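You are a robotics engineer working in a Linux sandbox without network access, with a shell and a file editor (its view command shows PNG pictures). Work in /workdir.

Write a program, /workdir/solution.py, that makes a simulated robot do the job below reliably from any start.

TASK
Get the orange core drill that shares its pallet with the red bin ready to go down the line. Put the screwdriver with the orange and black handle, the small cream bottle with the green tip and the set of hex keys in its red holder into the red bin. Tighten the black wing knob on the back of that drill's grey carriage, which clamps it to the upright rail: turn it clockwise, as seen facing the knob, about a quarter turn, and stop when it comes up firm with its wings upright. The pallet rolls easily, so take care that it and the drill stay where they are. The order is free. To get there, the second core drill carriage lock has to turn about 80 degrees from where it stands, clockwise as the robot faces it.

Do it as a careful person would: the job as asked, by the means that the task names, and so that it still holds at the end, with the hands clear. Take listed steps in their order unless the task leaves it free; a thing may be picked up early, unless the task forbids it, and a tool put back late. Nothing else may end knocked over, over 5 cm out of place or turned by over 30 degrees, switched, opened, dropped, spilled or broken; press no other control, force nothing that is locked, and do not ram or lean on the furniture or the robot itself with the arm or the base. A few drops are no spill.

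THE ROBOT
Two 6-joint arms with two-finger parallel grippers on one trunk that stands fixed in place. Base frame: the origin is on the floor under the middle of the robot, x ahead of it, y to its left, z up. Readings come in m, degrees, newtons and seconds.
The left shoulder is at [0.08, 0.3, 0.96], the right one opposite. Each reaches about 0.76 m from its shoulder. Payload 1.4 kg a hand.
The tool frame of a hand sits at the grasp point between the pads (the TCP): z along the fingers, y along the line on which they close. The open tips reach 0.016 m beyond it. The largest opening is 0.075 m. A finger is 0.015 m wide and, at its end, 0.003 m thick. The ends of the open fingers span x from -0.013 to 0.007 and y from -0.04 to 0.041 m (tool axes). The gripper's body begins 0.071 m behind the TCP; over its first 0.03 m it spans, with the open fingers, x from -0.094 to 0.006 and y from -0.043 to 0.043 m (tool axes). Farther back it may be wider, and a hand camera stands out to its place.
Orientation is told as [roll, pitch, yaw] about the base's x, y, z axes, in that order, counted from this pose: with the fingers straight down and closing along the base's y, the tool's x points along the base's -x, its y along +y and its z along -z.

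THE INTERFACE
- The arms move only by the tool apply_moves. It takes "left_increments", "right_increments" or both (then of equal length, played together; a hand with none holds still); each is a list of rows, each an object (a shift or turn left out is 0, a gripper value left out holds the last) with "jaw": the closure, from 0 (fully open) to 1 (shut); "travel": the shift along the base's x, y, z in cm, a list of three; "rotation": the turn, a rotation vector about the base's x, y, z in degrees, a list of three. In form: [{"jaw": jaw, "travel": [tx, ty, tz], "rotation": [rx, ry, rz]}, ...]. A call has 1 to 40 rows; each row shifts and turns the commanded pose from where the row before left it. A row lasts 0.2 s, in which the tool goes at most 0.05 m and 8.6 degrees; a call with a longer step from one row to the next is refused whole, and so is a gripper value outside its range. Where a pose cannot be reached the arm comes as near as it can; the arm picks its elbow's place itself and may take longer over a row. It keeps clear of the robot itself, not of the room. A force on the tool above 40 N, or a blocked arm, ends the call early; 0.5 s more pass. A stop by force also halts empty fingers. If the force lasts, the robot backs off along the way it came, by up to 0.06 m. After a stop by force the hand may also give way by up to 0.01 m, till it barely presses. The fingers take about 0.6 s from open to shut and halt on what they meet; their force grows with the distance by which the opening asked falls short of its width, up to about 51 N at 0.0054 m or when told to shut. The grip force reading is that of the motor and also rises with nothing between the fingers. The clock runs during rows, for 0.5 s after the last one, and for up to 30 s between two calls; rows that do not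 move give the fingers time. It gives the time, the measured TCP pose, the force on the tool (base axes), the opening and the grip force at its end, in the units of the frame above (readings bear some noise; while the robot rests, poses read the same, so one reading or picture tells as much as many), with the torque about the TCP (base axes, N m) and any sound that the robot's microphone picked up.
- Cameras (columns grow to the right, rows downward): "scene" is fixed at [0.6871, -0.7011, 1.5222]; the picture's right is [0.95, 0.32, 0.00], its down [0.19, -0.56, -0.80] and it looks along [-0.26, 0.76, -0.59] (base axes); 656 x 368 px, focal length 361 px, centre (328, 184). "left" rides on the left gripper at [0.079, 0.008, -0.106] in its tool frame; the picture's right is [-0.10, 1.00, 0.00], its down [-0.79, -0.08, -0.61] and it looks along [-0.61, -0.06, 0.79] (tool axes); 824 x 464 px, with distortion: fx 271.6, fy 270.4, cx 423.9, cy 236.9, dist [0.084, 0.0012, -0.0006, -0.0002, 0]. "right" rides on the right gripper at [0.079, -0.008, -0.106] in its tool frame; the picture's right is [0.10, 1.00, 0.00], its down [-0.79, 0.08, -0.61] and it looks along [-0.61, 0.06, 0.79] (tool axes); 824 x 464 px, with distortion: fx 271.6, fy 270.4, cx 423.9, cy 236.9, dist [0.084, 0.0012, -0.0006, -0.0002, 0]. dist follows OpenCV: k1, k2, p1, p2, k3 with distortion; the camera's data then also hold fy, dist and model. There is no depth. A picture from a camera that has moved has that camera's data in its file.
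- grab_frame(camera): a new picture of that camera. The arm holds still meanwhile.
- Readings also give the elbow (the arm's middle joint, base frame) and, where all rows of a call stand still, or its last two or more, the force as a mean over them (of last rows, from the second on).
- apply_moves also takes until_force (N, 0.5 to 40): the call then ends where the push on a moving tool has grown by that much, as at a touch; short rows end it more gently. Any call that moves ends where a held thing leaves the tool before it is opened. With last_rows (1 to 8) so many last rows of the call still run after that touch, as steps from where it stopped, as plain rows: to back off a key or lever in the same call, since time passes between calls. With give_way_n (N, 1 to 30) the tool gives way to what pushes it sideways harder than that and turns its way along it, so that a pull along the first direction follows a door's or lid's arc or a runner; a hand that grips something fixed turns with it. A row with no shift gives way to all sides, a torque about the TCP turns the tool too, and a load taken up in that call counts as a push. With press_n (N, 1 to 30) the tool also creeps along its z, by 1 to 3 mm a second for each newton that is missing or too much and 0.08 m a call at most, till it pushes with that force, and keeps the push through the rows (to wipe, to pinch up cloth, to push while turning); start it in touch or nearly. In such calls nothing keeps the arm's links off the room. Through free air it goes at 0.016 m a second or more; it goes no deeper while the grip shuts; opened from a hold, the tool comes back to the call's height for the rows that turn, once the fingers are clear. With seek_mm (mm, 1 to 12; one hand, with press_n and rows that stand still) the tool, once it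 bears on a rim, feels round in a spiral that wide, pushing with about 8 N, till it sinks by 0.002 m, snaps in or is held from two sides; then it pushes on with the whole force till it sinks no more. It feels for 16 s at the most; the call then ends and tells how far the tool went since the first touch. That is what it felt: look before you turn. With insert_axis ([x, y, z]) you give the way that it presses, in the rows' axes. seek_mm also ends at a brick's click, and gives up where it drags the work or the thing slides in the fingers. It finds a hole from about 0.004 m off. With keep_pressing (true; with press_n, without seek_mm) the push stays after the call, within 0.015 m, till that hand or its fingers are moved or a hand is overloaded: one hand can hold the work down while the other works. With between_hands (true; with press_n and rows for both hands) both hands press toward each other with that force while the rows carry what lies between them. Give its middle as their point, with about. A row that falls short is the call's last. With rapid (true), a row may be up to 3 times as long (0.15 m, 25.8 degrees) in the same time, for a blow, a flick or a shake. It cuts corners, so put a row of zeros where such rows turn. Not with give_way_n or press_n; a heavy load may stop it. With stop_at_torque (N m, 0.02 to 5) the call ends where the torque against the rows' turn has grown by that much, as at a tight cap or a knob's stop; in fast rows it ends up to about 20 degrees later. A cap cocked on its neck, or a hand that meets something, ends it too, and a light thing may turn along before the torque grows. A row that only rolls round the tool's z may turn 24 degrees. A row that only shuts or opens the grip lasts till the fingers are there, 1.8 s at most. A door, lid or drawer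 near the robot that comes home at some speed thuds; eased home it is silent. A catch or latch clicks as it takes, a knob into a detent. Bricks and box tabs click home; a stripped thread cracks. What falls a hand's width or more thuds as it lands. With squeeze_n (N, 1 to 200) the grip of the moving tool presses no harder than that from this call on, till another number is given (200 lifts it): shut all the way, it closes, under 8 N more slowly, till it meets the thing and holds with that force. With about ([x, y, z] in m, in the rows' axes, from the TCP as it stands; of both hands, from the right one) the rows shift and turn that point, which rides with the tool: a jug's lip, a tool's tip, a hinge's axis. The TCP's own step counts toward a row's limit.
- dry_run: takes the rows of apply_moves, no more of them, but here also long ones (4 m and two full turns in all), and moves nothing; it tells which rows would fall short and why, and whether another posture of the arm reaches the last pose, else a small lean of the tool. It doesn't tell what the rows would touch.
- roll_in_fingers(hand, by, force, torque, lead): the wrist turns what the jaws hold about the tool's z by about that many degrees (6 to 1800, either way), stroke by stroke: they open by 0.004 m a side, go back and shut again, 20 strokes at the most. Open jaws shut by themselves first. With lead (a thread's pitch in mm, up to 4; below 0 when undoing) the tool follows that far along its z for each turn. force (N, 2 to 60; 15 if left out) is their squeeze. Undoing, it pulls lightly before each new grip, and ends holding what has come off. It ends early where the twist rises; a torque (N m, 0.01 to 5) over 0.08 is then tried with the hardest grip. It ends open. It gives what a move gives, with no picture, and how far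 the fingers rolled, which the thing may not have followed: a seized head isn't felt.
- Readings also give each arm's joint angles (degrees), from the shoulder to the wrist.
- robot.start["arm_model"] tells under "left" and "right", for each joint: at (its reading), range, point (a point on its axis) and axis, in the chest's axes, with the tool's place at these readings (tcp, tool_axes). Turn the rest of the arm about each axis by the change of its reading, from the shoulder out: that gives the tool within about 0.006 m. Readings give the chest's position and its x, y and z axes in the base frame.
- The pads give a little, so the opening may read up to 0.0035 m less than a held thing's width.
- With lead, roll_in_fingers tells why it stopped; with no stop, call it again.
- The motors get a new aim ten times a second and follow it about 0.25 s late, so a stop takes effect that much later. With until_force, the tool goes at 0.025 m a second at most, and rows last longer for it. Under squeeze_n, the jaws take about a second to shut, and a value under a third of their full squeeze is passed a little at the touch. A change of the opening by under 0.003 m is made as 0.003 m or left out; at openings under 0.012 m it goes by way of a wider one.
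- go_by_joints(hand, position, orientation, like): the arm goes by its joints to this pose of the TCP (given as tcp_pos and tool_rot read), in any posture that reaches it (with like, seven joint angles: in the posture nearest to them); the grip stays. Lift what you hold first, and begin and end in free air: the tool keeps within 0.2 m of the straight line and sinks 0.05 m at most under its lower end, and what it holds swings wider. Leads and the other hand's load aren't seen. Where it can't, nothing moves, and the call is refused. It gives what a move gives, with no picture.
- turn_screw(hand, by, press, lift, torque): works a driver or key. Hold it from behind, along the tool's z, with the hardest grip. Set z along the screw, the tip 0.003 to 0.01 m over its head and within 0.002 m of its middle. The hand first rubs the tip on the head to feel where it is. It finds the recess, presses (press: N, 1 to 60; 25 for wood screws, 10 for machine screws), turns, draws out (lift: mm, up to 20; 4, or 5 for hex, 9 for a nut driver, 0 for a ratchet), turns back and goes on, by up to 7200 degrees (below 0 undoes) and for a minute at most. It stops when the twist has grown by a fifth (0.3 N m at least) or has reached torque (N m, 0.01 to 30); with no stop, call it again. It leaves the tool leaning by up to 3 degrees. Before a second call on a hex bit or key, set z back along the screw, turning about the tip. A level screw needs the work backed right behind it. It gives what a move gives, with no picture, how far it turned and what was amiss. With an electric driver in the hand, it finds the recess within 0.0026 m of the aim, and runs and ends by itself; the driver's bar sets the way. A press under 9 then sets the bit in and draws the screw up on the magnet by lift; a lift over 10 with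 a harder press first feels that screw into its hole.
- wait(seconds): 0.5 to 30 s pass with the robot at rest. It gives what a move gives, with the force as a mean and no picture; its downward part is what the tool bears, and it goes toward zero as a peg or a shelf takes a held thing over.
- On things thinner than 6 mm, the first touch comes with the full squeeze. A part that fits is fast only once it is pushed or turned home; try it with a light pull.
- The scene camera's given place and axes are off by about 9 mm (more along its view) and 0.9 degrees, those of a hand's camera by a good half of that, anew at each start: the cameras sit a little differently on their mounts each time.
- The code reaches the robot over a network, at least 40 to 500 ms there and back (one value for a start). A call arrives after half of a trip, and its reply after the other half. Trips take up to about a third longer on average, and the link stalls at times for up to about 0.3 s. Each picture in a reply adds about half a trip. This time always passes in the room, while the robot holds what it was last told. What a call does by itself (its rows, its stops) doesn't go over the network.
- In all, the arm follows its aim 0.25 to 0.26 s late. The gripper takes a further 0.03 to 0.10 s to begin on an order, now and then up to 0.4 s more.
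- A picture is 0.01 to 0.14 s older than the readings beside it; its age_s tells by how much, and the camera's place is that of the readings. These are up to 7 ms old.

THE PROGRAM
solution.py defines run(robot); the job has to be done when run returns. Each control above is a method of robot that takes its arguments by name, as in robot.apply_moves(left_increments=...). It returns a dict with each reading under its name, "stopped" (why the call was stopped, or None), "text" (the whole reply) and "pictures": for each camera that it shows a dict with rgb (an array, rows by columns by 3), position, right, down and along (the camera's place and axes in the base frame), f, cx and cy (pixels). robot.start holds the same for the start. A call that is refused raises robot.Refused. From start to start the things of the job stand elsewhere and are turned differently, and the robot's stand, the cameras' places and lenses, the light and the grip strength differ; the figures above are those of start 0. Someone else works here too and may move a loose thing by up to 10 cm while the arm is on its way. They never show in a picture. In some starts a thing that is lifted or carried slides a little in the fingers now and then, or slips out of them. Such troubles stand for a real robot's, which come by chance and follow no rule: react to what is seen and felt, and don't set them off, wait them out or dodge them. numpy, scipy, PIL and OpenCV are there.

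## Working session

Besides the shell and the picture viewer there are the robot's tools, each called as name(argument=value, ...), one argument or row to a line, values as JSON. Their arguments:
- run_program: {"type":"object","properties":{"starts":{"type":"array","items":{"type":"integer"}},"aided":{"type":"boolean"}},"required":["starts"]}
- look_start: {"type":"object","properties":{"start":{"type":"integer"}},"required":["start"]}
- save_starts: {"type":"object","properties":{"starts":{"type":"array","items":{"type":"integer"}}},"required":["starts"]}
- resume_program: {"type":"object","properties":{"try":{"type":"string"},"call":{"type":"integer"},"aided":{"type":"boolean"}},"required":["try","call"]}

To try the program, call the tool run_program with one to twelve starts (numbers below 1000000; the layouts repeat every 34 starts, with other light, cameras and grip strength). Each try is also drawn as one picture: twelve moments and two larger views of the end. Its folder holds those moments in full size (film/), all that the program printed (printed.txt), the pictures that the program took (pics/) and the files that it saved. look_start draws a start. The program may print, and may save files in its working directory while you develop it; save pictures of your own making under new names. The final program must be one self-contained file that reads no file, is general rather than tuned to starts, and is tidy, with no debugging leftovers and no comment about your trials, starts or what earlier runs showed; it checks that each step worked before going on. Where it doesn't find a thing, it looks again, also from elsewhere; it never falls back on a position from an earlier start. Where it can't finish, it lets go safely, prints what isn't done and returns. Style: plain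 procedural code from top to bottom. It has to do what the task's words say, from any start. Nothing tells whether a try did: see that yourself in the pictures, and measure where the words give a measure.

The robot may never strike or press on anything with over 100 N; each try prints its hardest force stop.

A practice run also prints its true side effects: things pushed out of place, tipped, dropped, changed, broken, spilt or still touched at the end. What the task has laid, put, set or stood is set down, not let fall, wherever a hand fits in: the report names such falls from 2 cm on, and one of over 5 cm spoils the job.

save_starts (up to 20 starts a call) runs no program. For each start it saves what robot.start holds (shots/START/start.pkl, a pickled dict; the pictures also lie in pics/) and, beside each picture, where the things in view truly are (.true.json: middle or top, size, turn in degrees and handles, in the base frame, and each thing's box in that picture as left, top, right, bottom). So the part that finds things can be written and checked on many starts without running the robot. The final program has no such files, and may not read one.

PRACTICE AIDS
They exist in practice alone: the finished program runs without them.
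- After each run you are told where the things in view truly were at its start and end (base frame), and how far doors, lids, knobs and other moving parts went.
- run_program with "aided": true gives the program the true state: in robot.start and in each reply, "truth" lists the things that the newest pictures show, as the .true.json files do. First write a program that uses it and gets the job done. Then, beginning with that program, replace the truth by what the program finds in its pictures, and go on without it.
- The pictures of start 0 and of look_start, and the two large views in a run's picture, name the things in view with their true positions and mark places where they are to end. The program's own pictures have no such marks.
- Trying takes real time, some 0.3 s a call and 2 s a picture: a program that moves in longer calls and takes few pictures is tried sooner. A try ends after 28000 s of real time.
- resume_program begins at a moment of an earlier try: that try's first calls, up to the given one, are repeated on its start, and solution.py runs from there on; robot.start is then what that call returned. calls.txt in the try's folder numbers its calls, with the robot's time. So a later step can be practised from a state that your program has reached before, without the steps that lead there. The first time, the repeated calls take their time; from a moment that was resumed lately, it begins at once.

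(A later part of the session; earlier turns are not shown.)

View /tmp/ends.png

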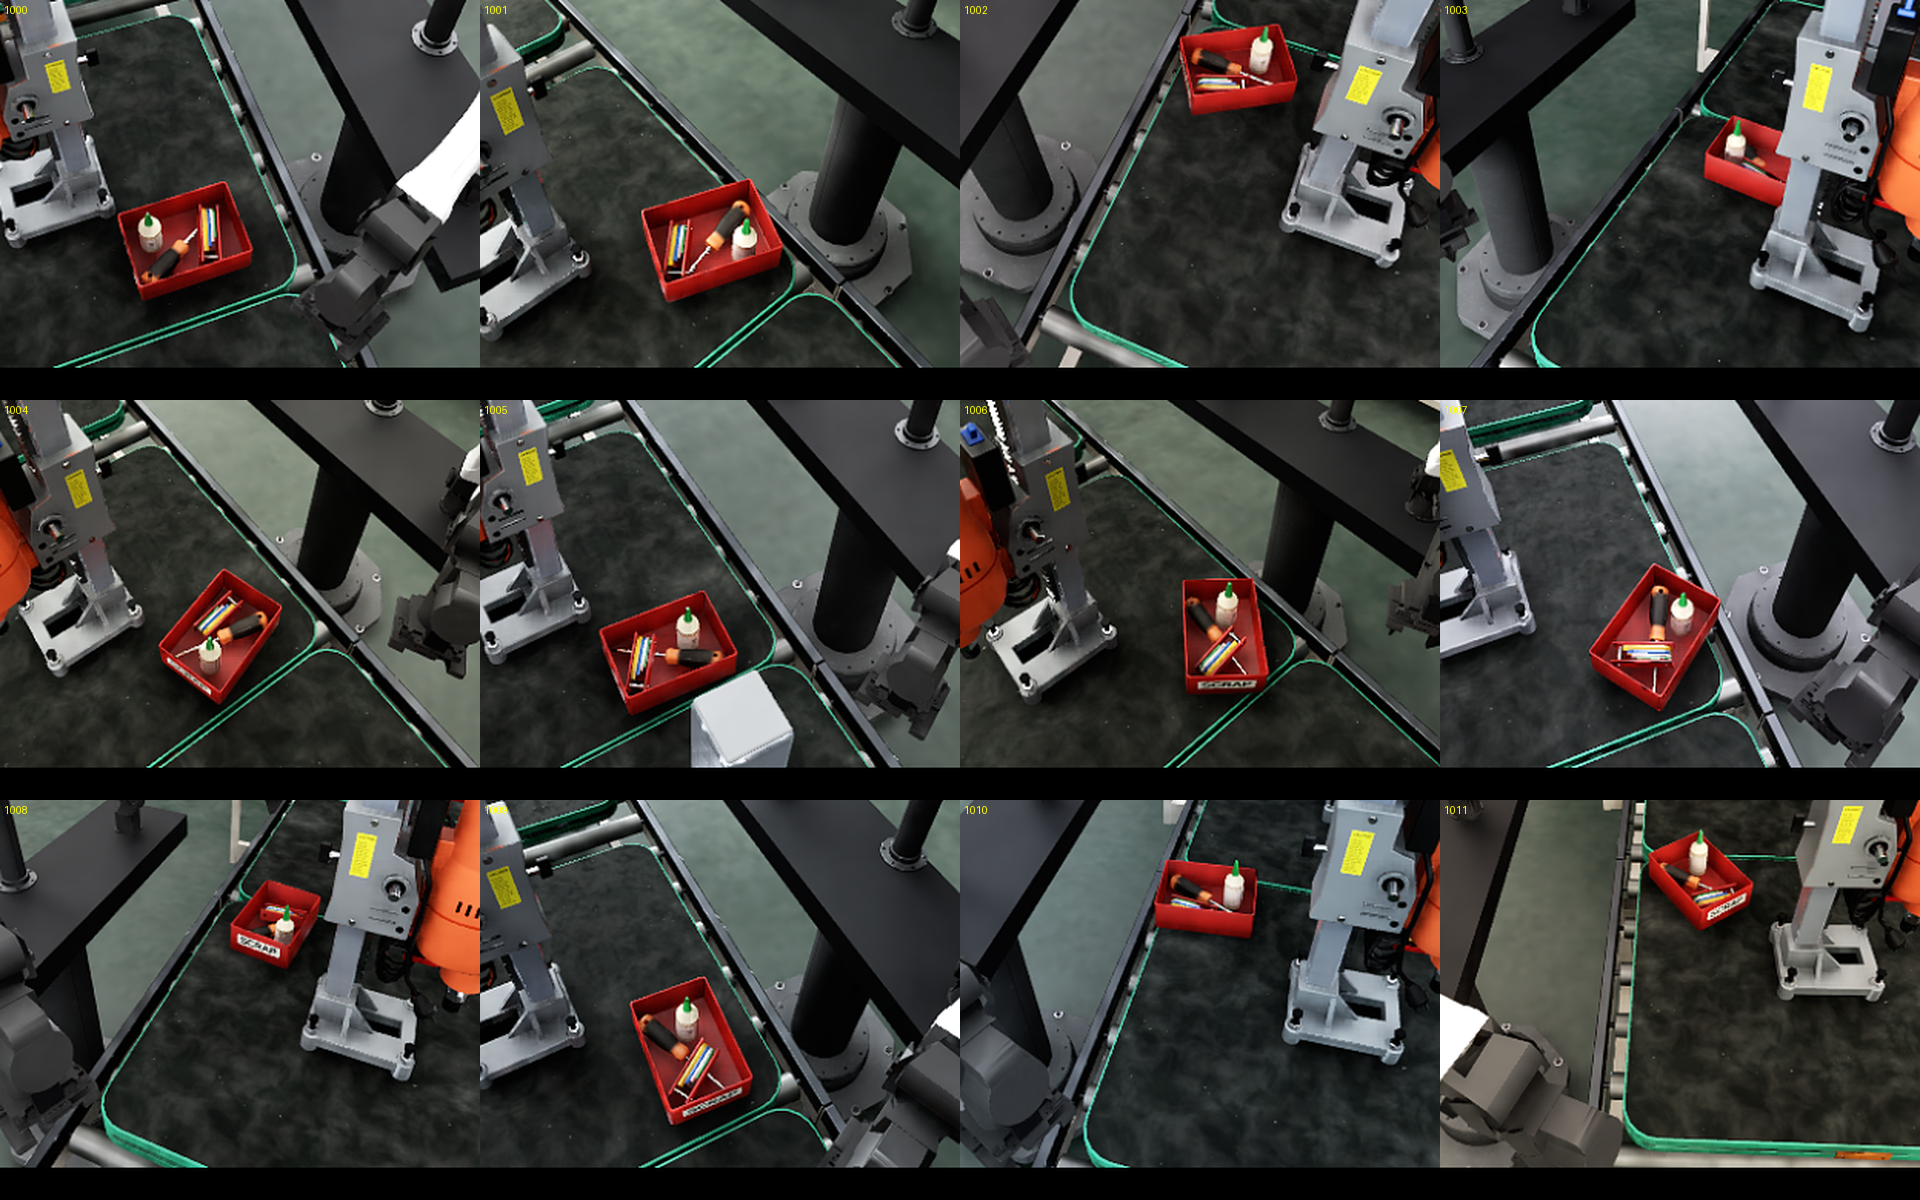

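run_program(
  starts=[1012,1013,1014,1015,1016,1017,1018,1019,1020,1021,1022],
)

```text
start 1012: the program ran to its end; ended at 258 s after 118 calls; force stops 0; side effects: none; picture: runs/020_start1012/film.png
truly, at the start (base frame, m): hex key set middle [0.564, -0.048, 0.734], turned -107.0 degrees; parts bin middle [0.512, 0.136, 0.755], turned -170.0 degrees; threadlock bottle middle [0.666, -0.026, 0.782], turned -46.0 degrees; cross screwdriver middle [0.559, -0.218, 0.735], turned -12.0 degrees; second core drill carriage lock middle [0.704, -0.042, 1.094], turned to 90.0 degrees (shut 0.0, open 180.0)
truly, at the end (base frame, m): hex key set middle [0.51, 0.17, 0.748], turned -135.0 degrees; parts bin middle [0.512, 0.136, 0.755], turned -170.0 degrees; threadlock bottle middle [0.513, 0.093, 0.786], turned -55.0 degrees; cross screwdriver middle [0.519, 0.14, 0.739], turned 130.0 degrees; second core drill carriage lock middle [0.704, -0.042, 1.093], turned to 180.0 degrees (shut 0.0, open 180.0); third core drill carriage lock middle [0.734, 0.619, 1.09], turned to 0.0 degrees (shut 0.0, open 180.0)
truly, parts that move: second core drill carriage lock turns from 0 (shut) to 180 (open) degrees: 90 at the start, 90 to 180 on the way, 180 at the end; second core drill feed shaft turns from 0 (shut) to 360 (open) degrees: 1.3 at the start, 1.3 to 2.3 on the way, 2.3 at the end; second core drill switch turns from -25 (shut) to 25 (open) degrees: -25 at the start, -25 to -25 on the way, -25 at the end; second core drill carriage slides from 0 (shut) to 256 (open) mm: -0.3 at the start, -0.5 to -0.3 on the way, -0.5 at the end; second core drill water valve turns from 0 (shut) to 80 (open) degrees: 0 at the start, 0 to 0.1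 on the way, 0.1 at the end; second pallet turntable turns from 0 (shut) to 360 (open) degrees: -0 at the start, -0.1 to -0 on the way, -0 at the end; third core drill carriage lock turns from 0 (shut) to 180 (open) degrees: 0 at the start, 0 to 0 on the way, 0 at the end; conveyor roller turns from 0 (shut) to 360 (open) degrees: -0 at the start, -0 to 0.4 on the way, 0.2 at the end

start 1013: the program ran to its end; ended at 316 s after 141 calls; force stops 0; side effects: none; picture: runs/020_start1013/film.png
truly, at the start (base frame, m): hex key set middle [0.557, -0.015, 0.734], turned 83.0 degrees; parts bin middle [0.538, 0.185, 0.755], turned -104.0 degrees; threadlock bottle middle [0.441, -0.124, 0.782], turned -80.0 degrees; cross screwdriver middle [0.581, -0.233, 0.735], turned 49.0 degrees; second core drill carriage lock middle [0.654, -0.042, 1.094], turned to 90.0 degrees (shut 0.0, open 180.0); conveyor roller middle [0.745, -0.265, 0.637], turned to -0.0 degrees (shut 0.0, open 360.0); conveyor roller middle [0.745, 0.362, 0.637], turned to -0.0 degrees (shut 0.0, open 360.0); conveyor roller middle [0.745, 0.235, 0.637], turned to -0.0 degrees (shut 0.0, open 360.0); conveyor roller middle [0.745, -0.39, 0.637], turned to 0.0 degrees (shut 0.0, open 360.0); core drill middle [0.77, -0.04, 1.13], turned 1.0 degrees
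truly, at the end (base frame, m): hex key set middle [0.491, 0.196, 0.744], turned -108.0 degrees; parts bin middle [0.538, 0.185, 0.755], turned -104.0 degrees; threadlock bottle middle [0.58, 0.152, 0.786], turned -81.0 degrees; cross screwdriver middle [0.537, 0.183, 0.739], turned -160.0 degrees; second core drill carriage lock middle [0.654, -0.042, 1.093], turned to 180.0 degrees (shut 0.0, open 180.0)
truly, parts that move: second core drill carriage lock turns from 0 (shut) to 180 (open) degrees: 90 at the start, 90 to 180 on the way, 180 at the end; conveyor roller turns from 0 (shut) to 360 (open) degrees: -0 at the start, -0 to 0.2 on the way, 0.2 at the end; conveyor roller turns from 0 (shut) to 360 (open) degrees: -0 at the start, -0 to -0 on the way, 0 at the end; conveyor roller turns from 0 (shut) to 360 (open) degrees: -0 at the start, -0 to 0.2 on the way, 0.2 at the end; conveyor roller turns from 0 (shut) to 360 (open) degrees: 0 at the start, 0 to 0 on the way, 0 at the end; second core drill feed shaft turns from 0 (shut) to 360 (open) degrees: 1.3 at the start, 1.3 to 2.4 on the way, 2.4 at the end; second core drill carriage slides from 0 (shut) to 256 (open) mm: -0.3 at the start, -0.6 to -0.3 on the way, -0.6 at the end; second core drill switch turns from -25 (shut) to 25 (open) degrees: -25 at the start, -25 to -25 on the way, -25 at the end

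start 1014: the program ran to its end; ended at 368 s after 160 calls; force stops 0; side effects: none; picture: runs/020_start1014/film.png
truly, at the start (base frame, m): hex key set middle [0.576, -0.008, 0.734], turned -173.0 degrees; parts bin middle [0.507, 0.154, 0.755], turned 93.0 degrees; threadlock bottle middle [0.45, -0.018, 0.782], turned -3.0 degrees; cross screwdriver middle [0.502, -0.176, 0.735], turned -127.0 degrees; second core drill carriage lock middle [0.654, 0.008, 1.094], turned to 90.0 degrees (shut 0.0, open 180.0); conveyor roller middle [0.745, 0.285, 0.637], turned to -0.0 degrees (shut 0.0, open 360.0); conveyor roller middle [0.745, -0.34, 0.637], turned to 0.0 degrees (shut 0.0, open 360.0); conveyor roller middle [0.745, -0.215, 0.637], turned to -0.0 degrees (shut 0.0, open 360.0); conveyor roller middle [0.745, 0.412, 0.637], turned to -0.0 degrees (shut 0.0, open 360.0); conveyor roller middle [0.745, 0.16, 0.637], turned to -0.0 degrees (shut 0.0, open 360.0)
truly, at the end (base frame, m): hex key set middle [0.475, 0.183, 0.738], turned -172.0 degrees; parts bin middle [0.507, 0.154, 0.755], turned 93.0 degrees; threadlock bottle middle [0.559, 0.133, 0.786], turned -77.0 degrees; cross screwdriver middle [0.51, 0.149, 0.739], turned 31.0 degrees; second core drill carriage lock middle [0.654, 0.008, 1.093], turned to 180.0 degrees (shut 0.0, open 180.0)
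truly, parts that move: second core drill carriage lock turns from 0 (shut) to 180 (open) degrees: 90 at the start, 89.4 to 180 on the way, 180 at the end; conveyor roller turns from 0 (shut) to 360 (open) degrees: -0 at the start, -0 to 0.3 on the way, 0.3 at the end; conveyor roller turns from 0 (shut) to 360 (open) degrees: 0 at the start, 0 to 0 on the way, 0 at the end; conveyor roller turns from 0 (shut) to 360 (open) degrees: -0 at the start, -0 to 0.3 on the way, 0.3 at the end; conveyor roller turns from 0 (shut) to 360 (open) degrees: -0 at the start, -0 to -0 on the way, -0 at the end; conveyor roller turns from 0 (shut) to 360 (open) degrees: -0 at the start, -0 to 0.3 on the way, 0.3 at the end; second core drill feed shaft turns from 0 (shut) to 360 (open) degrees: 1.3 at the start, 1.3 to 2.5 on the way, 2.5 at the end; second core drill carriage slides from 0 (shut) to 256 (open) mm: -0.3 at the start, -0.6 to -0.3 on the way, -0.6 at the end

start 1015: the program ran to its end; ended at 305 s after 141 calls; force stops 0; side effects: none; picture: runs/020_start1015/film.png
truly, at the start (base frame, m): hex key set middle [0.496, -0.025, 0.734], turned 92.0 degrees; parts bin middle [0.55, 0.232, 0.755], turned -73.0 degrees; threadlock bottle middle [0.481, -0.156, 0.782], turned 123.0 degrees; cross screwdriver middle [0.572, -0.22, 0.735], turned 98.0 degrees; second core drill carriage lock middle [0.704, 0.008, 1.094], turned to 90.0 degrees (shut 0.0, open 180.0)
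truly, at the end (base frame, m): hex key set middle [0.592, 0.245, 0.746], turned 138.0 degrees; parts bin middle [0.55, 0.232, 0.755], turned -73.0 degrees; threadlock bottle middle [0.506, 0.244, 0.786], turned -159.0 degrees; cross screwdriver middle [0.553, 0.234, 0.739], turned 48.0 degrees; second core drill carriage lock middle [0.704, 0.008, 1.093], turned to 180.0 degrees (shut 0.0, open 180.0)
truly, parts that move: second core drill carriage lock turns from 0 (shut) to 180 (open) degrees: 90 at the start, 90 to 180 on the way, 180 at the end; second core drill feed shaft turns from 0 (shut) to 360 (open) degrees: 1.3 at the start, 1.3 to 2.2 on the way, 2.2 at the end; second core drill switch turns from -25 (shut) to 25 (open) degrees: -25 at the start, -25 to -25 on the way, -25 at the end; second core drill carriage slides from 0 (shut) to 256 (open) mm: -0.3 at the start, -0.5 to -0.3 on the way, -0.5 at the end; second pallet turntable turns from 0 (shut) to 360 (open) degrees: -0 at the start, -0 to -0 on the way, -0 at the end; conveyor roller turns from 0 (shut) to 360 (open) degrees: -0 at the start, -0 to -0 on the way, -0 at the end; second core drill water valve turns from 0 (shut) to 80 (open) degrees: 0 at the start, 0 to 0 on the way, 0 at the end; second core drill spindle turns from 0 (shut) to 360 (open) degrees: 0 at the start, 0 to 0 on the way, 0 at the end

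start 1016: the program ran to its end; ended at 392 s after 147 calls; force stops 0; side effects: none; picture: runs/020_start1016/film.png
truly, at the start (base frame, m): hex key set middle [0.596, -0.075, 0.734], turned -5.0 degrees; parts bin middle [0.516, 0.05, 0.755], turned -96.0 degrees; threadlock bottle middle [0.503, -0.094, 0.782], turned -112.0 degrees; cross screwdriver middle [0.546, -0.286, 0.735], turned 48.0 degrees; second core drill carriage lock middle [0.704, -0.092, 1.094], turned to 90.0 degrees (shut 0.0, open 180.0)
truly, at the end (base frame, m): hex key set middle [0.551, 0.04, 0.752], turned -5.0 degrees; parts bin middle [0.516, 0.05, 0.755], turned -96.0 degrees; threadlock bottle middle [0.47, 0.083, 0.786], turned -86.0 degrees; cross screwdriver middle [0.522, 0.049, 0.739], turned 24.0 degrees; second core drill carriage lock middle [0.704, -0.092, 1.093], turned to 180.0 degrees (shut 0.0, open 180.0)
truly, parts that move: second core drill carriage lock turns from 0 (shut) to 180 (open) degrees: 90 at the start, 90 to 180 on the way, 180 at the end; second core drill feed shaft turns from 0 (shut) to 360 (open) degrees: 1.3 at the start, 1.3 to 2.4 on the way, 2.4 at the end; second core drill switch turns from -25 (shut) to 25 (open) degrees: -25 at the start, -25 to -25 on the way, -25 at the end; second core drill carriage slides from 0 (shut) to 256 (open) mm: -0.3 at the start, -0.6 to -0.3 on the way, -0.6 at the end; conveyor roller turns from 0 (shut) to 360 (open) degrees: -0 at the start, -0 to 0.2 on the way, 0.2 at the end; conveyor roller turns from 0 (shut) to 360 (open) degrees: -0 at the start, -0 to 0.2 on the way, 0.2 at the end; second pallet turntable turns from 0 (shut) to 360 (open) degrees: -0 at the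 start, -0 to -0 on the way, -0 at the end; third core drill carriage lock turns from 0 (shut) to 180 (open) degrees: 0 at the start, 0 to 0 on the way, 0 at the end
Trying again: the hex keys slipped out.

start 1017: the program ran to its end; ended at 278 s after 125 calls; force stops 0; side effects: none; picture: runs/020_start1017/film.png
truly, at the start (base frame, m): hex key set middle [0.538, -0.026, 0.734], turned 99.0 degrees; parts bin middle [0.452, 0.191, 0.755], turned 96.0 degrees; threadlock bottle middle [0.469, 0.01, 0.782], turned 72.0 degrees; cross screwdriver middle [0.465, -0.233, 0.735], turned -8.0 degrees; second core drill carriage lock middle [0.604, 0.008, 1.094], turned to 90.0 degrees (shut 0.0, open 180.0); conveyor roller middle [0.695, 0.285, 0.637], turned to -0.0 degrees (shut 0.0, open 360.0); conveyor roller middle [0.695, -0.34, 0.637], turned to 0.0 degrees (shut 0.0, open 360.0); conveyor roller middle [0.695, -0.215, 0.637], turned to -0.0 degrees (shut 0.0, open 360.0); conveyor roller middle [0.695, 0.412, 0.637], turned to -0.0 degrees (shut 0.0, open 360.0); conveyor roller middle [0.695, 0.16, 0.637], turned to -0.0 degrees (shut 0.0, open 360.0); conveyor roller middle [0.695, -0.465, 0.637], turned to 0.0 degrees (shut 0.0, open 360.0); core drill middle [0.72, 0.01, 1.13], turned 1.0 degrees; conveyor roller middle [0.695, -0.09, 0.637], turned to -0.0 degrees (shut 0.0, open 360.0)
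truly, at the end (base frame, m): hex key set middle [0.492, 0.201, 0.747], turned 95.0 degrees; parts bin middle [0.452, 0.189, 0.755], turned 96.0 degrees; threadlock bottle middle [0.402, 0.16, 0.786], turned -65.0 degrees; cross screwdriver middle [0.458, 0.198, 0.739], turned -24.0 degrees; second core drill carriage lock middle [0.604, 0.008, 1.093], turned to 180.0 degrees (shut 0.0, open 180.0); conveyor roller middle [0.695, -0.465, 0.637], turned to 0.0 degrees (shut 0.0, open 360.0); conveyor roller middle [0.695, 0.412, 0.637], turned to -0.0 degrees (shut 0.0, open 360.0); third pallet turntable middle [0.695, 0.652, 0.708], turned to -0.0 degrees (shut 0.0, open 360.0); first core drill carriage lock middle [0.604, -0.795, 1.09], turned to 0.0 degrees (shut 0.0, open 180.0); conveyor roller middle [0.695, 0.537, 0.637], turned to -0.0 degrees (shut 0.0, open 360.0); conveyor roller middle [0.695, -0.34, 0.637], turned to 0.0 degrees (shut 0.0, open 360.0)
truly, parts that move: second core drill carriage lock turns from 0 (shut) to 180 (open) degrees: 90 at the start, 90 to 180 on the way, 180 at the end; conveyor roller turns from 0 (shut) to 360 (open) degrees: -0 at the start, -0.2 to -0 on the way, -0.2 at the end; conveyor roller turns from 0 (shut) to 360 (open) degrees: 0 at the start, 0 to 0 on the way, 0 at the end; conveyor roller turns from 0 (shut) to 360 (open) degrees: -0 at the start, -0.2 to -0 on the way, -0.2 at the end; conveyor roller turns from 0 (shut) to 360 (open) degrees: -0 at the start, -0 to -0 on the way, -0 at the end; conveyor roller turns from 0 (shut) to 360 (open) degrees: -0 at the start, -0.2 to -0 on the way, -0.2 at the end; conveyor roller turns from 0 (shut) to 360 (open) degrees: 0 at the start, 0 to 0 on the way,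 0 at the end; conveyor roller turns from 0 (shut) to 360 (open) degrees: -0 at the start, -0.2 to -0 on the way, -0.2 at the end

start 1018: the program ran to its end; ended at 260 s after 118 calls; force stops 0; side effects: none; picture: runs/020_start1018/film.png
truly, at the start (base frame, m): hex key set middle [0.6, -0.054, 0.734], turned 156.0 degrees; parts bin middle [0.505, 0.119, 0.755], turned -79.0 degrees; threadlock bottle middle [0.438, -0.095, 0.782], turned -11.0 degrees; cross screwdriver middle [0.54, -0.187, 0.735], turned 174.0 degrees; second core drill carriage lock middle [0.654, -0.042, 1.094], turned to 90.0 degrees (shut 0.0, open 180.0); conveyor roller middle [0.745, -0.265, 0.637], turned to -0.0 degrees (shut 0.0, open 360.0); conveyor roller middle [0.745, 0.362, 0.637], turned to -0.0 degrees (shut 0.0, open 360.0); conveyor roller middle [0.745, 0.235, 0.637], turned to -0.0 degrees (shut 0.0, open 360.0); conveyor roller middle [0.745, -0.39, 0.637], turned to 0.0 degrees (shut 0.0, open 360.0); core drill middle [0.77, -0.04, 1.13], turned 1.0 degrees
truly, at the end (base frame, m): hex key set middle [0.457, 0.11, 0.745], turned 86.0 degrees; parts bin middle [0.505, 0.119, 0.755], turned -79.0 degrees; threadlock bottle middle [0.509, 0.083, 0.786], turned -54.0 degrees; cross screwdriver middle [0.505, 0.128, 0.739], turned 164.0 degrees; second core drill carriage lock middle [0.654, -0.042, 1.093], turned to 180.0 degrees (shut 0.0, open 180.0); core drill middle [0.8, 0.615, 1.13], turned -2.0 degrees
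truly, parts that move: second core drill carriage lock turns from 0 (shut) to 180 (open) degrees: 90 at the start, 90 to 180 on the way, 180 at the end; conveyor roller turns from 0 (shut) to 360 (open) degrees: -0 at the start, -0 to -0 on the way, 0 at the end; conveyor roller turns from 0 (shut) to 360 (open) degrees: -0 at the start, -0 to -0 on the way, -0 at the end; conveyor roller turns from 0 (shut) to 360 (open) degrees: -0 at the start, -0 to 0.1 on the way, 0 at the end; conveyor roller turns from 0 (shut) to 360 (open) degrees: 0 at the start, 0 to 0 on the way, 0 at the end; second core drill feed shaft turns from 0 (shut) to 360 (open) degrees: 1.3 at the start, 1.3 to 2.1 on the way, 2.1 at the end; second core drill switch turns from -25 (shut) to 25 (open) degrees: -25 at the start, -25 to -25 on the way, -25 at the end; second core drill carriage slides from 0 (shut) to 256 (open) mm: -0.3 at the start, -0.5 to -0.3 on the way, -0.5 at the end

start 1019: the program ran to its end; ended at 429 s after 185 calls; force stops 0; side effects: none; picture: runs/020_start1019/film.png
truly, at the start (base frame, m): hex key set middle [0.568, -0.103, 0.734], turned -92.0 degrees; parts bin middle [0.592, 0.082, 0.755], turned -93.0 degrees; threadlock bottle middle [0.514, -0.083, 0.782], turned -176.0 degrees; cross screwdriver middle [0.462, -0.234, 0.735], turned 122.0 degrees; second core drill carriage lock middle [0.654, -0.092, 1.094], turned to 90.0 degrees (shut 0.0, open 180.0); core drill middle [0.77, -0.09, 1.13], turned 1.0 degrees; conveyor roller middle [0.745, -0.315, 0.637], turned to -0.0 degrees (shut 0.0, open 360.0); conveyor roller middle [0.745, 0.312, 0.637], turned to -0.0 degrees (shut 0.0, open 360.0); second pallet turntable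 middle [0.745, -0.11, 0.708], turned to -0.0 degrees (shut 0.0, open 360.0); third core drill carriage lock middle [0.684, 0.569, 1.09], turned to 0.0 degrees (shut 0.0, open 180.0); conveyor roller middle [0.745, -0.19, 0.637], turned to -0.0 degrees (shut 0.0, open 360.0); conveyor roller middle [0.745, 0.185, 0.637], turned to -0.0 degrees (shut 0.0, open 360.0); conveyor roller middle [0.745, 0.437, 0.637], turned to -0.0 degrees (shut 0.0, open 360.0); conveyor roller middle [0.745, -0.44, 0.637], turned to 0.0 degrees (shut 0.0, open 360.0)
truly, at the end (base frame, m): hex key set middle [0.586, 0.058, 0.742], turned 159.0 degrees; parts bin middle [0.593, 0.08, 0.755], turned -93.0 degrees; threadlock bottle middle [0.647, 0.117, 0.786], turned 164.0 degrees; cross screwdriver middle [0.6, 0.089, 0.739], turned -31.0 degrees; second core drill carriage lock middle [0.654, -0.094, 1.093], turned to 180.0 degrees (shut 0.0, open 180.0); third core drill carriage lock middle [0.684, 0.569, 1.09], turned to 0.0 degrees (shut 0.0, open 180.0); core drill middle [0.8, 0.565, 1.13], turned -2.0 degrees; third pallet turntable middle [0.745, 0.552, 0.708], turned to -0.0 degrees (shut 0.0, open 360.0)
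truly, parts that move: second core drill carriage lock turns from 0 (shut) to 180 (open) degrees: 90 at the start, 90 to 180 on the way, 180 at the end; conveyor roller turns from 0 (shut) to 360 (open) degrees: -0 at the start, -4.4 to 0.2 on the way, -4.4 at the end; conveyor roller turns from 0 (shut) to 360 (open) degrees: -0 at the start, -0 to -0 on the way, -0 at the end; second pallet turntable turns from 0 (shut) to 360 (open) degrees: -0 at the start, -0.1 to -0 on the way, -0.1 at the end; third core drill carriage lock turns from 0 (shut) to 180 (open) degrees: 0 at the start, 0 to 0 on the way, 0 at the end; conveyor roller turns from 0 (shut) to 360 (open) degrees: -0 at the start, -4.6 to 0.2 on the way, -4.6 at the end; conveyor roller turns from 0 (shut) to 360 (open) degrees: -0 at the start, -0 to 0.1 on the way, 0.1 at the end; conveyor roller turns from 0 (shut) to 360 (open) degrees: -0 at the start, -0 to -0 on the way, -0 at the end
Trying again: something was in the way of the bottle.
Trying again: something was in the way of the bottle.

start 1020: the program ran to its end; ended at 745 s after 286 calls; force stops 0; side effects: none; picture: runs/020_start1020/film.png
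truly, at the start (base frame, m): hex key set middle [0.468, -0.037, 0.734], turned 58.0 degrees; parts bin middle [0.555, 0.209, 0.755], turned -98.0 degrees; threadlock bottle middle [0.561, -0.041, 0.782], turned -147.0 degrees; cross screwdriver middle [0.491, -0.221, 0.735], turned 136.0 degrees; second core drill carriage lock middle [0.654, 0.008, 1.094], turned to 90.0 degrees (shut 0.0, open 180.0); conveyor roller middle [0.745, 0.285, 0.637], turned to -0.0 degrees (shut 0.0, open 360.0); conveyor roller middle [0.745, -0.34, 0.637], turned to 0.0 degrees (shut 0.0, open 360.0); conveyor roller middle [0.745, -0.215, 0.637], turned to -0.0 degrees (shut 0.0, open 360.0); conveyor roller middle [0.745, 0.412, 0.637], turned to -0.0 degrees (shut 0.0, open 360.0); conveyor roller middle [0.745, 0.16, 0.637], turned to -0.0 degrees (shut 0.0, open 360.0)
truly, at the end (base frame, m): hex key set middle [0.529, 0.241, 0.738], turned 2.0 degrees; parts bin middle [0.555, 0.209, 0.755], turned -98.0 degrees; threadlock bottle middle [0.602, 0.181, 0.786], turned -173.0 degrees; cross screwdriver middle [0.562, 0.202, 0.739], turned 23.0 degrees; second core drill carriage lock middle [0.654, 0.008, 1.093], turned to 180.0 degrees (shut 0.0, open 180.0); third core drill carriage lock middle [0.684, 0.669, 1.09], turned to 0.0 degrees (shut 0.0, open 180.0); core drill middle [0.8, 0.665, 1.13], turned -2.0 degrees
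truly, parts that move: second core drill carriage lock turns from 0 (shut) to 180 (open) degrees: 90 at the start, 90 to 180 on the way, 180 at the end; conveyor roller turns from 0 (shut) to 360 (open) degrees: -0 at the start, -0.1 to -0 on the way, -0.1 at the end; conveyor roller turns from 0 (shut) to 360 (open) degrees: 0 at the start, 0 to 0 on the way, 0 at the end; conveyor roller turns from 0 (shut) to 360 (open) degrees: -0 at the start, -0.2 to -0 on the way, -0.1 at the end; conveyor roller turns from 0 (shut) to 360 (open) degrees: -0 at the start, -0 to -0 on the way, -0 at the end; conveyor roller turns from 0 (shut) to 360 (open) degrees: -0 at the start, -0.2 to -0 on the way, -0.1 at the end; second core drill feed shaft turns from 0 (shut) to 360 (open) degrees: 1.3 at the start, 1.3 to 2.6 on the way, 2.6 at the end; second core drill switch turns from -25 (shut) to 25 (open) degrees: -25 at the start, -25 to -25 on the way, -25 at the end
Trying again: the place of the hex keys has changed.
Trying again: the hex keys slipped out.
Trying again: the place of the bottle has changed.
Trying again: the place of the bottle has changed.

start 1021: the program ran to its end; ended at 493 s after 188 calls; force stops 0; side effects: none; picture: runs/020_start1021/film.png
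truly, at the start (base frame, m): hex key set middle [0.418, -0.009, 0.734], turned -23.0 degrees; parts bin middle [0.532, 0.176, 0.755], turned -69.0 degrees; threadlock bottle middle [0.398, -0.204, 0.782], turned 2.0 degrees; cross screwdriver middle [0.413, -0.117, 0.735], turned 12.0 degrees; second core drill carriage lock middle [0.604, -0.042, 1.094], turned to 90.0 degrees (shut 0.0, open 180.0); conveyor roller middle [0.695, -0.265, 0.637], turned to -0.0 degrees (shut 0.0, open 360.0); conveyor roller middle [0.695, -0.39, 0.637], turned to 0.0 degrees (shut 0.0, open 360.0); conveyor roller middle [0.695, 0.362, 0.637], turned to -0.0 degrees (shut 0.0, open 360.0); conveyor roller middle [0.695, 0.235, 0.637], turned to -0.0 degrees (shut 0.0, open 360.0); core drill middle [0.72, -0.04, 1.13], turned 1.0 degrees; conveyor roller middle [0.695, -0.14, 0.637], turned to -0.0 degrees (shut 0.0, open 360.0); second pallet turntable middle [0.695, -0.06, 0.708], turned to -0.0 degrees (shut 0.0, open 360.0); conveyor roller middle [0.695, 0.487, 0.637], turned to -0.0 degrees (shut 0.0, open 360.0); line pallet middle [0.695, -0.06, 0.672], turned 0.0 degrees; conveyor roller middle [0.695, 0.11, 0.637], turned to -0.0 degrees (shut 0.0, open 360.0); conveyor roller middle [0.695, -0.515, 0.637], turned to 0.0 degrees (shut 0.0, open 360.0)
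truly, at the end (base frame, m): hex key set middle [0.495, 0.191, 0.738], turned 32.0 degrees; parts bin middle [0.532, 0.176, 0.755], turned -69.0 degrees; threadlock bottle middle [0.586, 0.169, 0.786], turned 10.0 degrees; cross screwdriver middle [0.538, 0.172, 0.739], turned 53.0 degrees; second core drill carriage lock middle [0.604, -0.042, 1.093], turned to 180.0 degrees (shut 0.0, open 180.0); third pallet turntable middle [0.695, 0.602, 0.708], turned to 0.0 degrees (shut 0.0, open 360.0); conveyor roller middle [0.695, -0.39, 0.637], turned to 0.0 degrees (shut 0.0, open 360.0); line pallet middle [0.695, 0.602, 0.672], turned 0.0 degrees; conveyor roller middle [0.695, -0.515, 0.637], turned to 0.0 degrees (shut 0.0, open 360.0); conveyor roller middle [0.695, 0.362, 0.637], turned to 0.0 degrees (shut 0.0, open 360.0)
truly, parts that move: second core drill carriage lock turns from 0 (shut) to 180 (open) degrees: 90 at the start, 90 to 180 on the way, 180 at the end; conveyor roller turns from 0 (shut) to 360 (open) degrees: -0 at the start, -1 to -0 on the way, -0.9 at the end; conveyor roller turns from 0 (shut) to 360 (open) degrees: 0 at the start, 0 to 0 on the way, 0 at the end; conveyor roller turns from 0 (shut) to 360 (open) degrees: -0 at the start, -0 to -0 on the way, 0 at the end; conveyor roller turns from 0 (shut) to 360 (open) degrees: -0 at the start, -0 to -0 on the way, -0 at the end; conveyor roller turns from 0 (shut) to 360 (open) degrees: -0 at the start, -1 to -0 on the way, -0.9 at the end; second pallet turntable turns from 0 (shut) to 360 (open) degrees: -0 at the start, -0 to -0 on the way, -0 at the end; conveyor roller turns from 0 (shut) to 360 (open) degrees: -0 at the start, -0 to -0 on the way, 0 at the end
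Trying again: the fingers missed the screwdriver.
Trying again: the fingers missed the screwdriver.

start 1022: the program ran to its end; ended at 276 s after 117 calls; force stops 0; side effects: none; picture: runs/020_start1022/film.png
truly, at the start (base frame, m): hex key set middle [0.598, -0.003, 0.734], turned -24.0 degrees; parts bin middle [0.558, 0.133, 0.755], turned -91.0 degrees; threadlock bottle middle [0.495, -0.013, 0.782], turned 129.0 degrees; cross screwdriver middle [0.536, -0.22, 0.735], turned 118.0 degrees; second core drill carriage lock middle [0.704, -0.042, 1.094], turned to 90.0 degrees (shut 0.0, open 180.0)
truly, at the end (base frame, m): hex key set middle [0.604, 0.135, 0.745], turned -68.0 degrees; parts bin middle [0.558, 0.133, 0.755], turned -91.0 degrees; threadlock bottle middle [0.527, 0.103, 0.786], turned 35.0 degrees; cross screwdriver middle [0.566, 0.136, 0.739], turned -35.0 degrees; second core drill carriage lock middle [0.704, -0.042, 1.093], turned to 180.0 degrees (shut 0.0, open 180.0)
truly, parts that move: second core drill carriage lock turns from 0 (shut) to 180 (open) degrees: 90 at the start, 90 to 180 on the way, 180 at the end; second core drill feed shaft turns from 0 (shut) to 360 (open) degrees: 1.3 at the start, 1.3 to 2.3 on the way, 2.3 at the end; second core drill switch turns from -25 (shut) to 25 (open) degrees: -25 at the start, -25 to -25 on the way, -25 at the end; second core drill carriage slides from 0 (shut) to 256 (open) mm: -0.3 at the start, -0.5 to -0.3 on the way, -0.5 at the end; second pallet turntable turns from 0 (shut) to 360 (open) degrees: -0 at the start, -0 to -0 on the way, -0 at the end; third core drill carriage lock turns from 0 (shut) to 180 (open) degrees: 0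 at the start, 0 to 0 on the way, 0 at the end; conveyor roller turns from 0 (shut) to 360 (open) degrees: -0 at the start, -0 to -0 on the way, -0 at the end; second core drill spindle turns from 0 (shut) to 360 (open) degrees: 0 at the start, 0 to 0 on the way, -0 at the end
```

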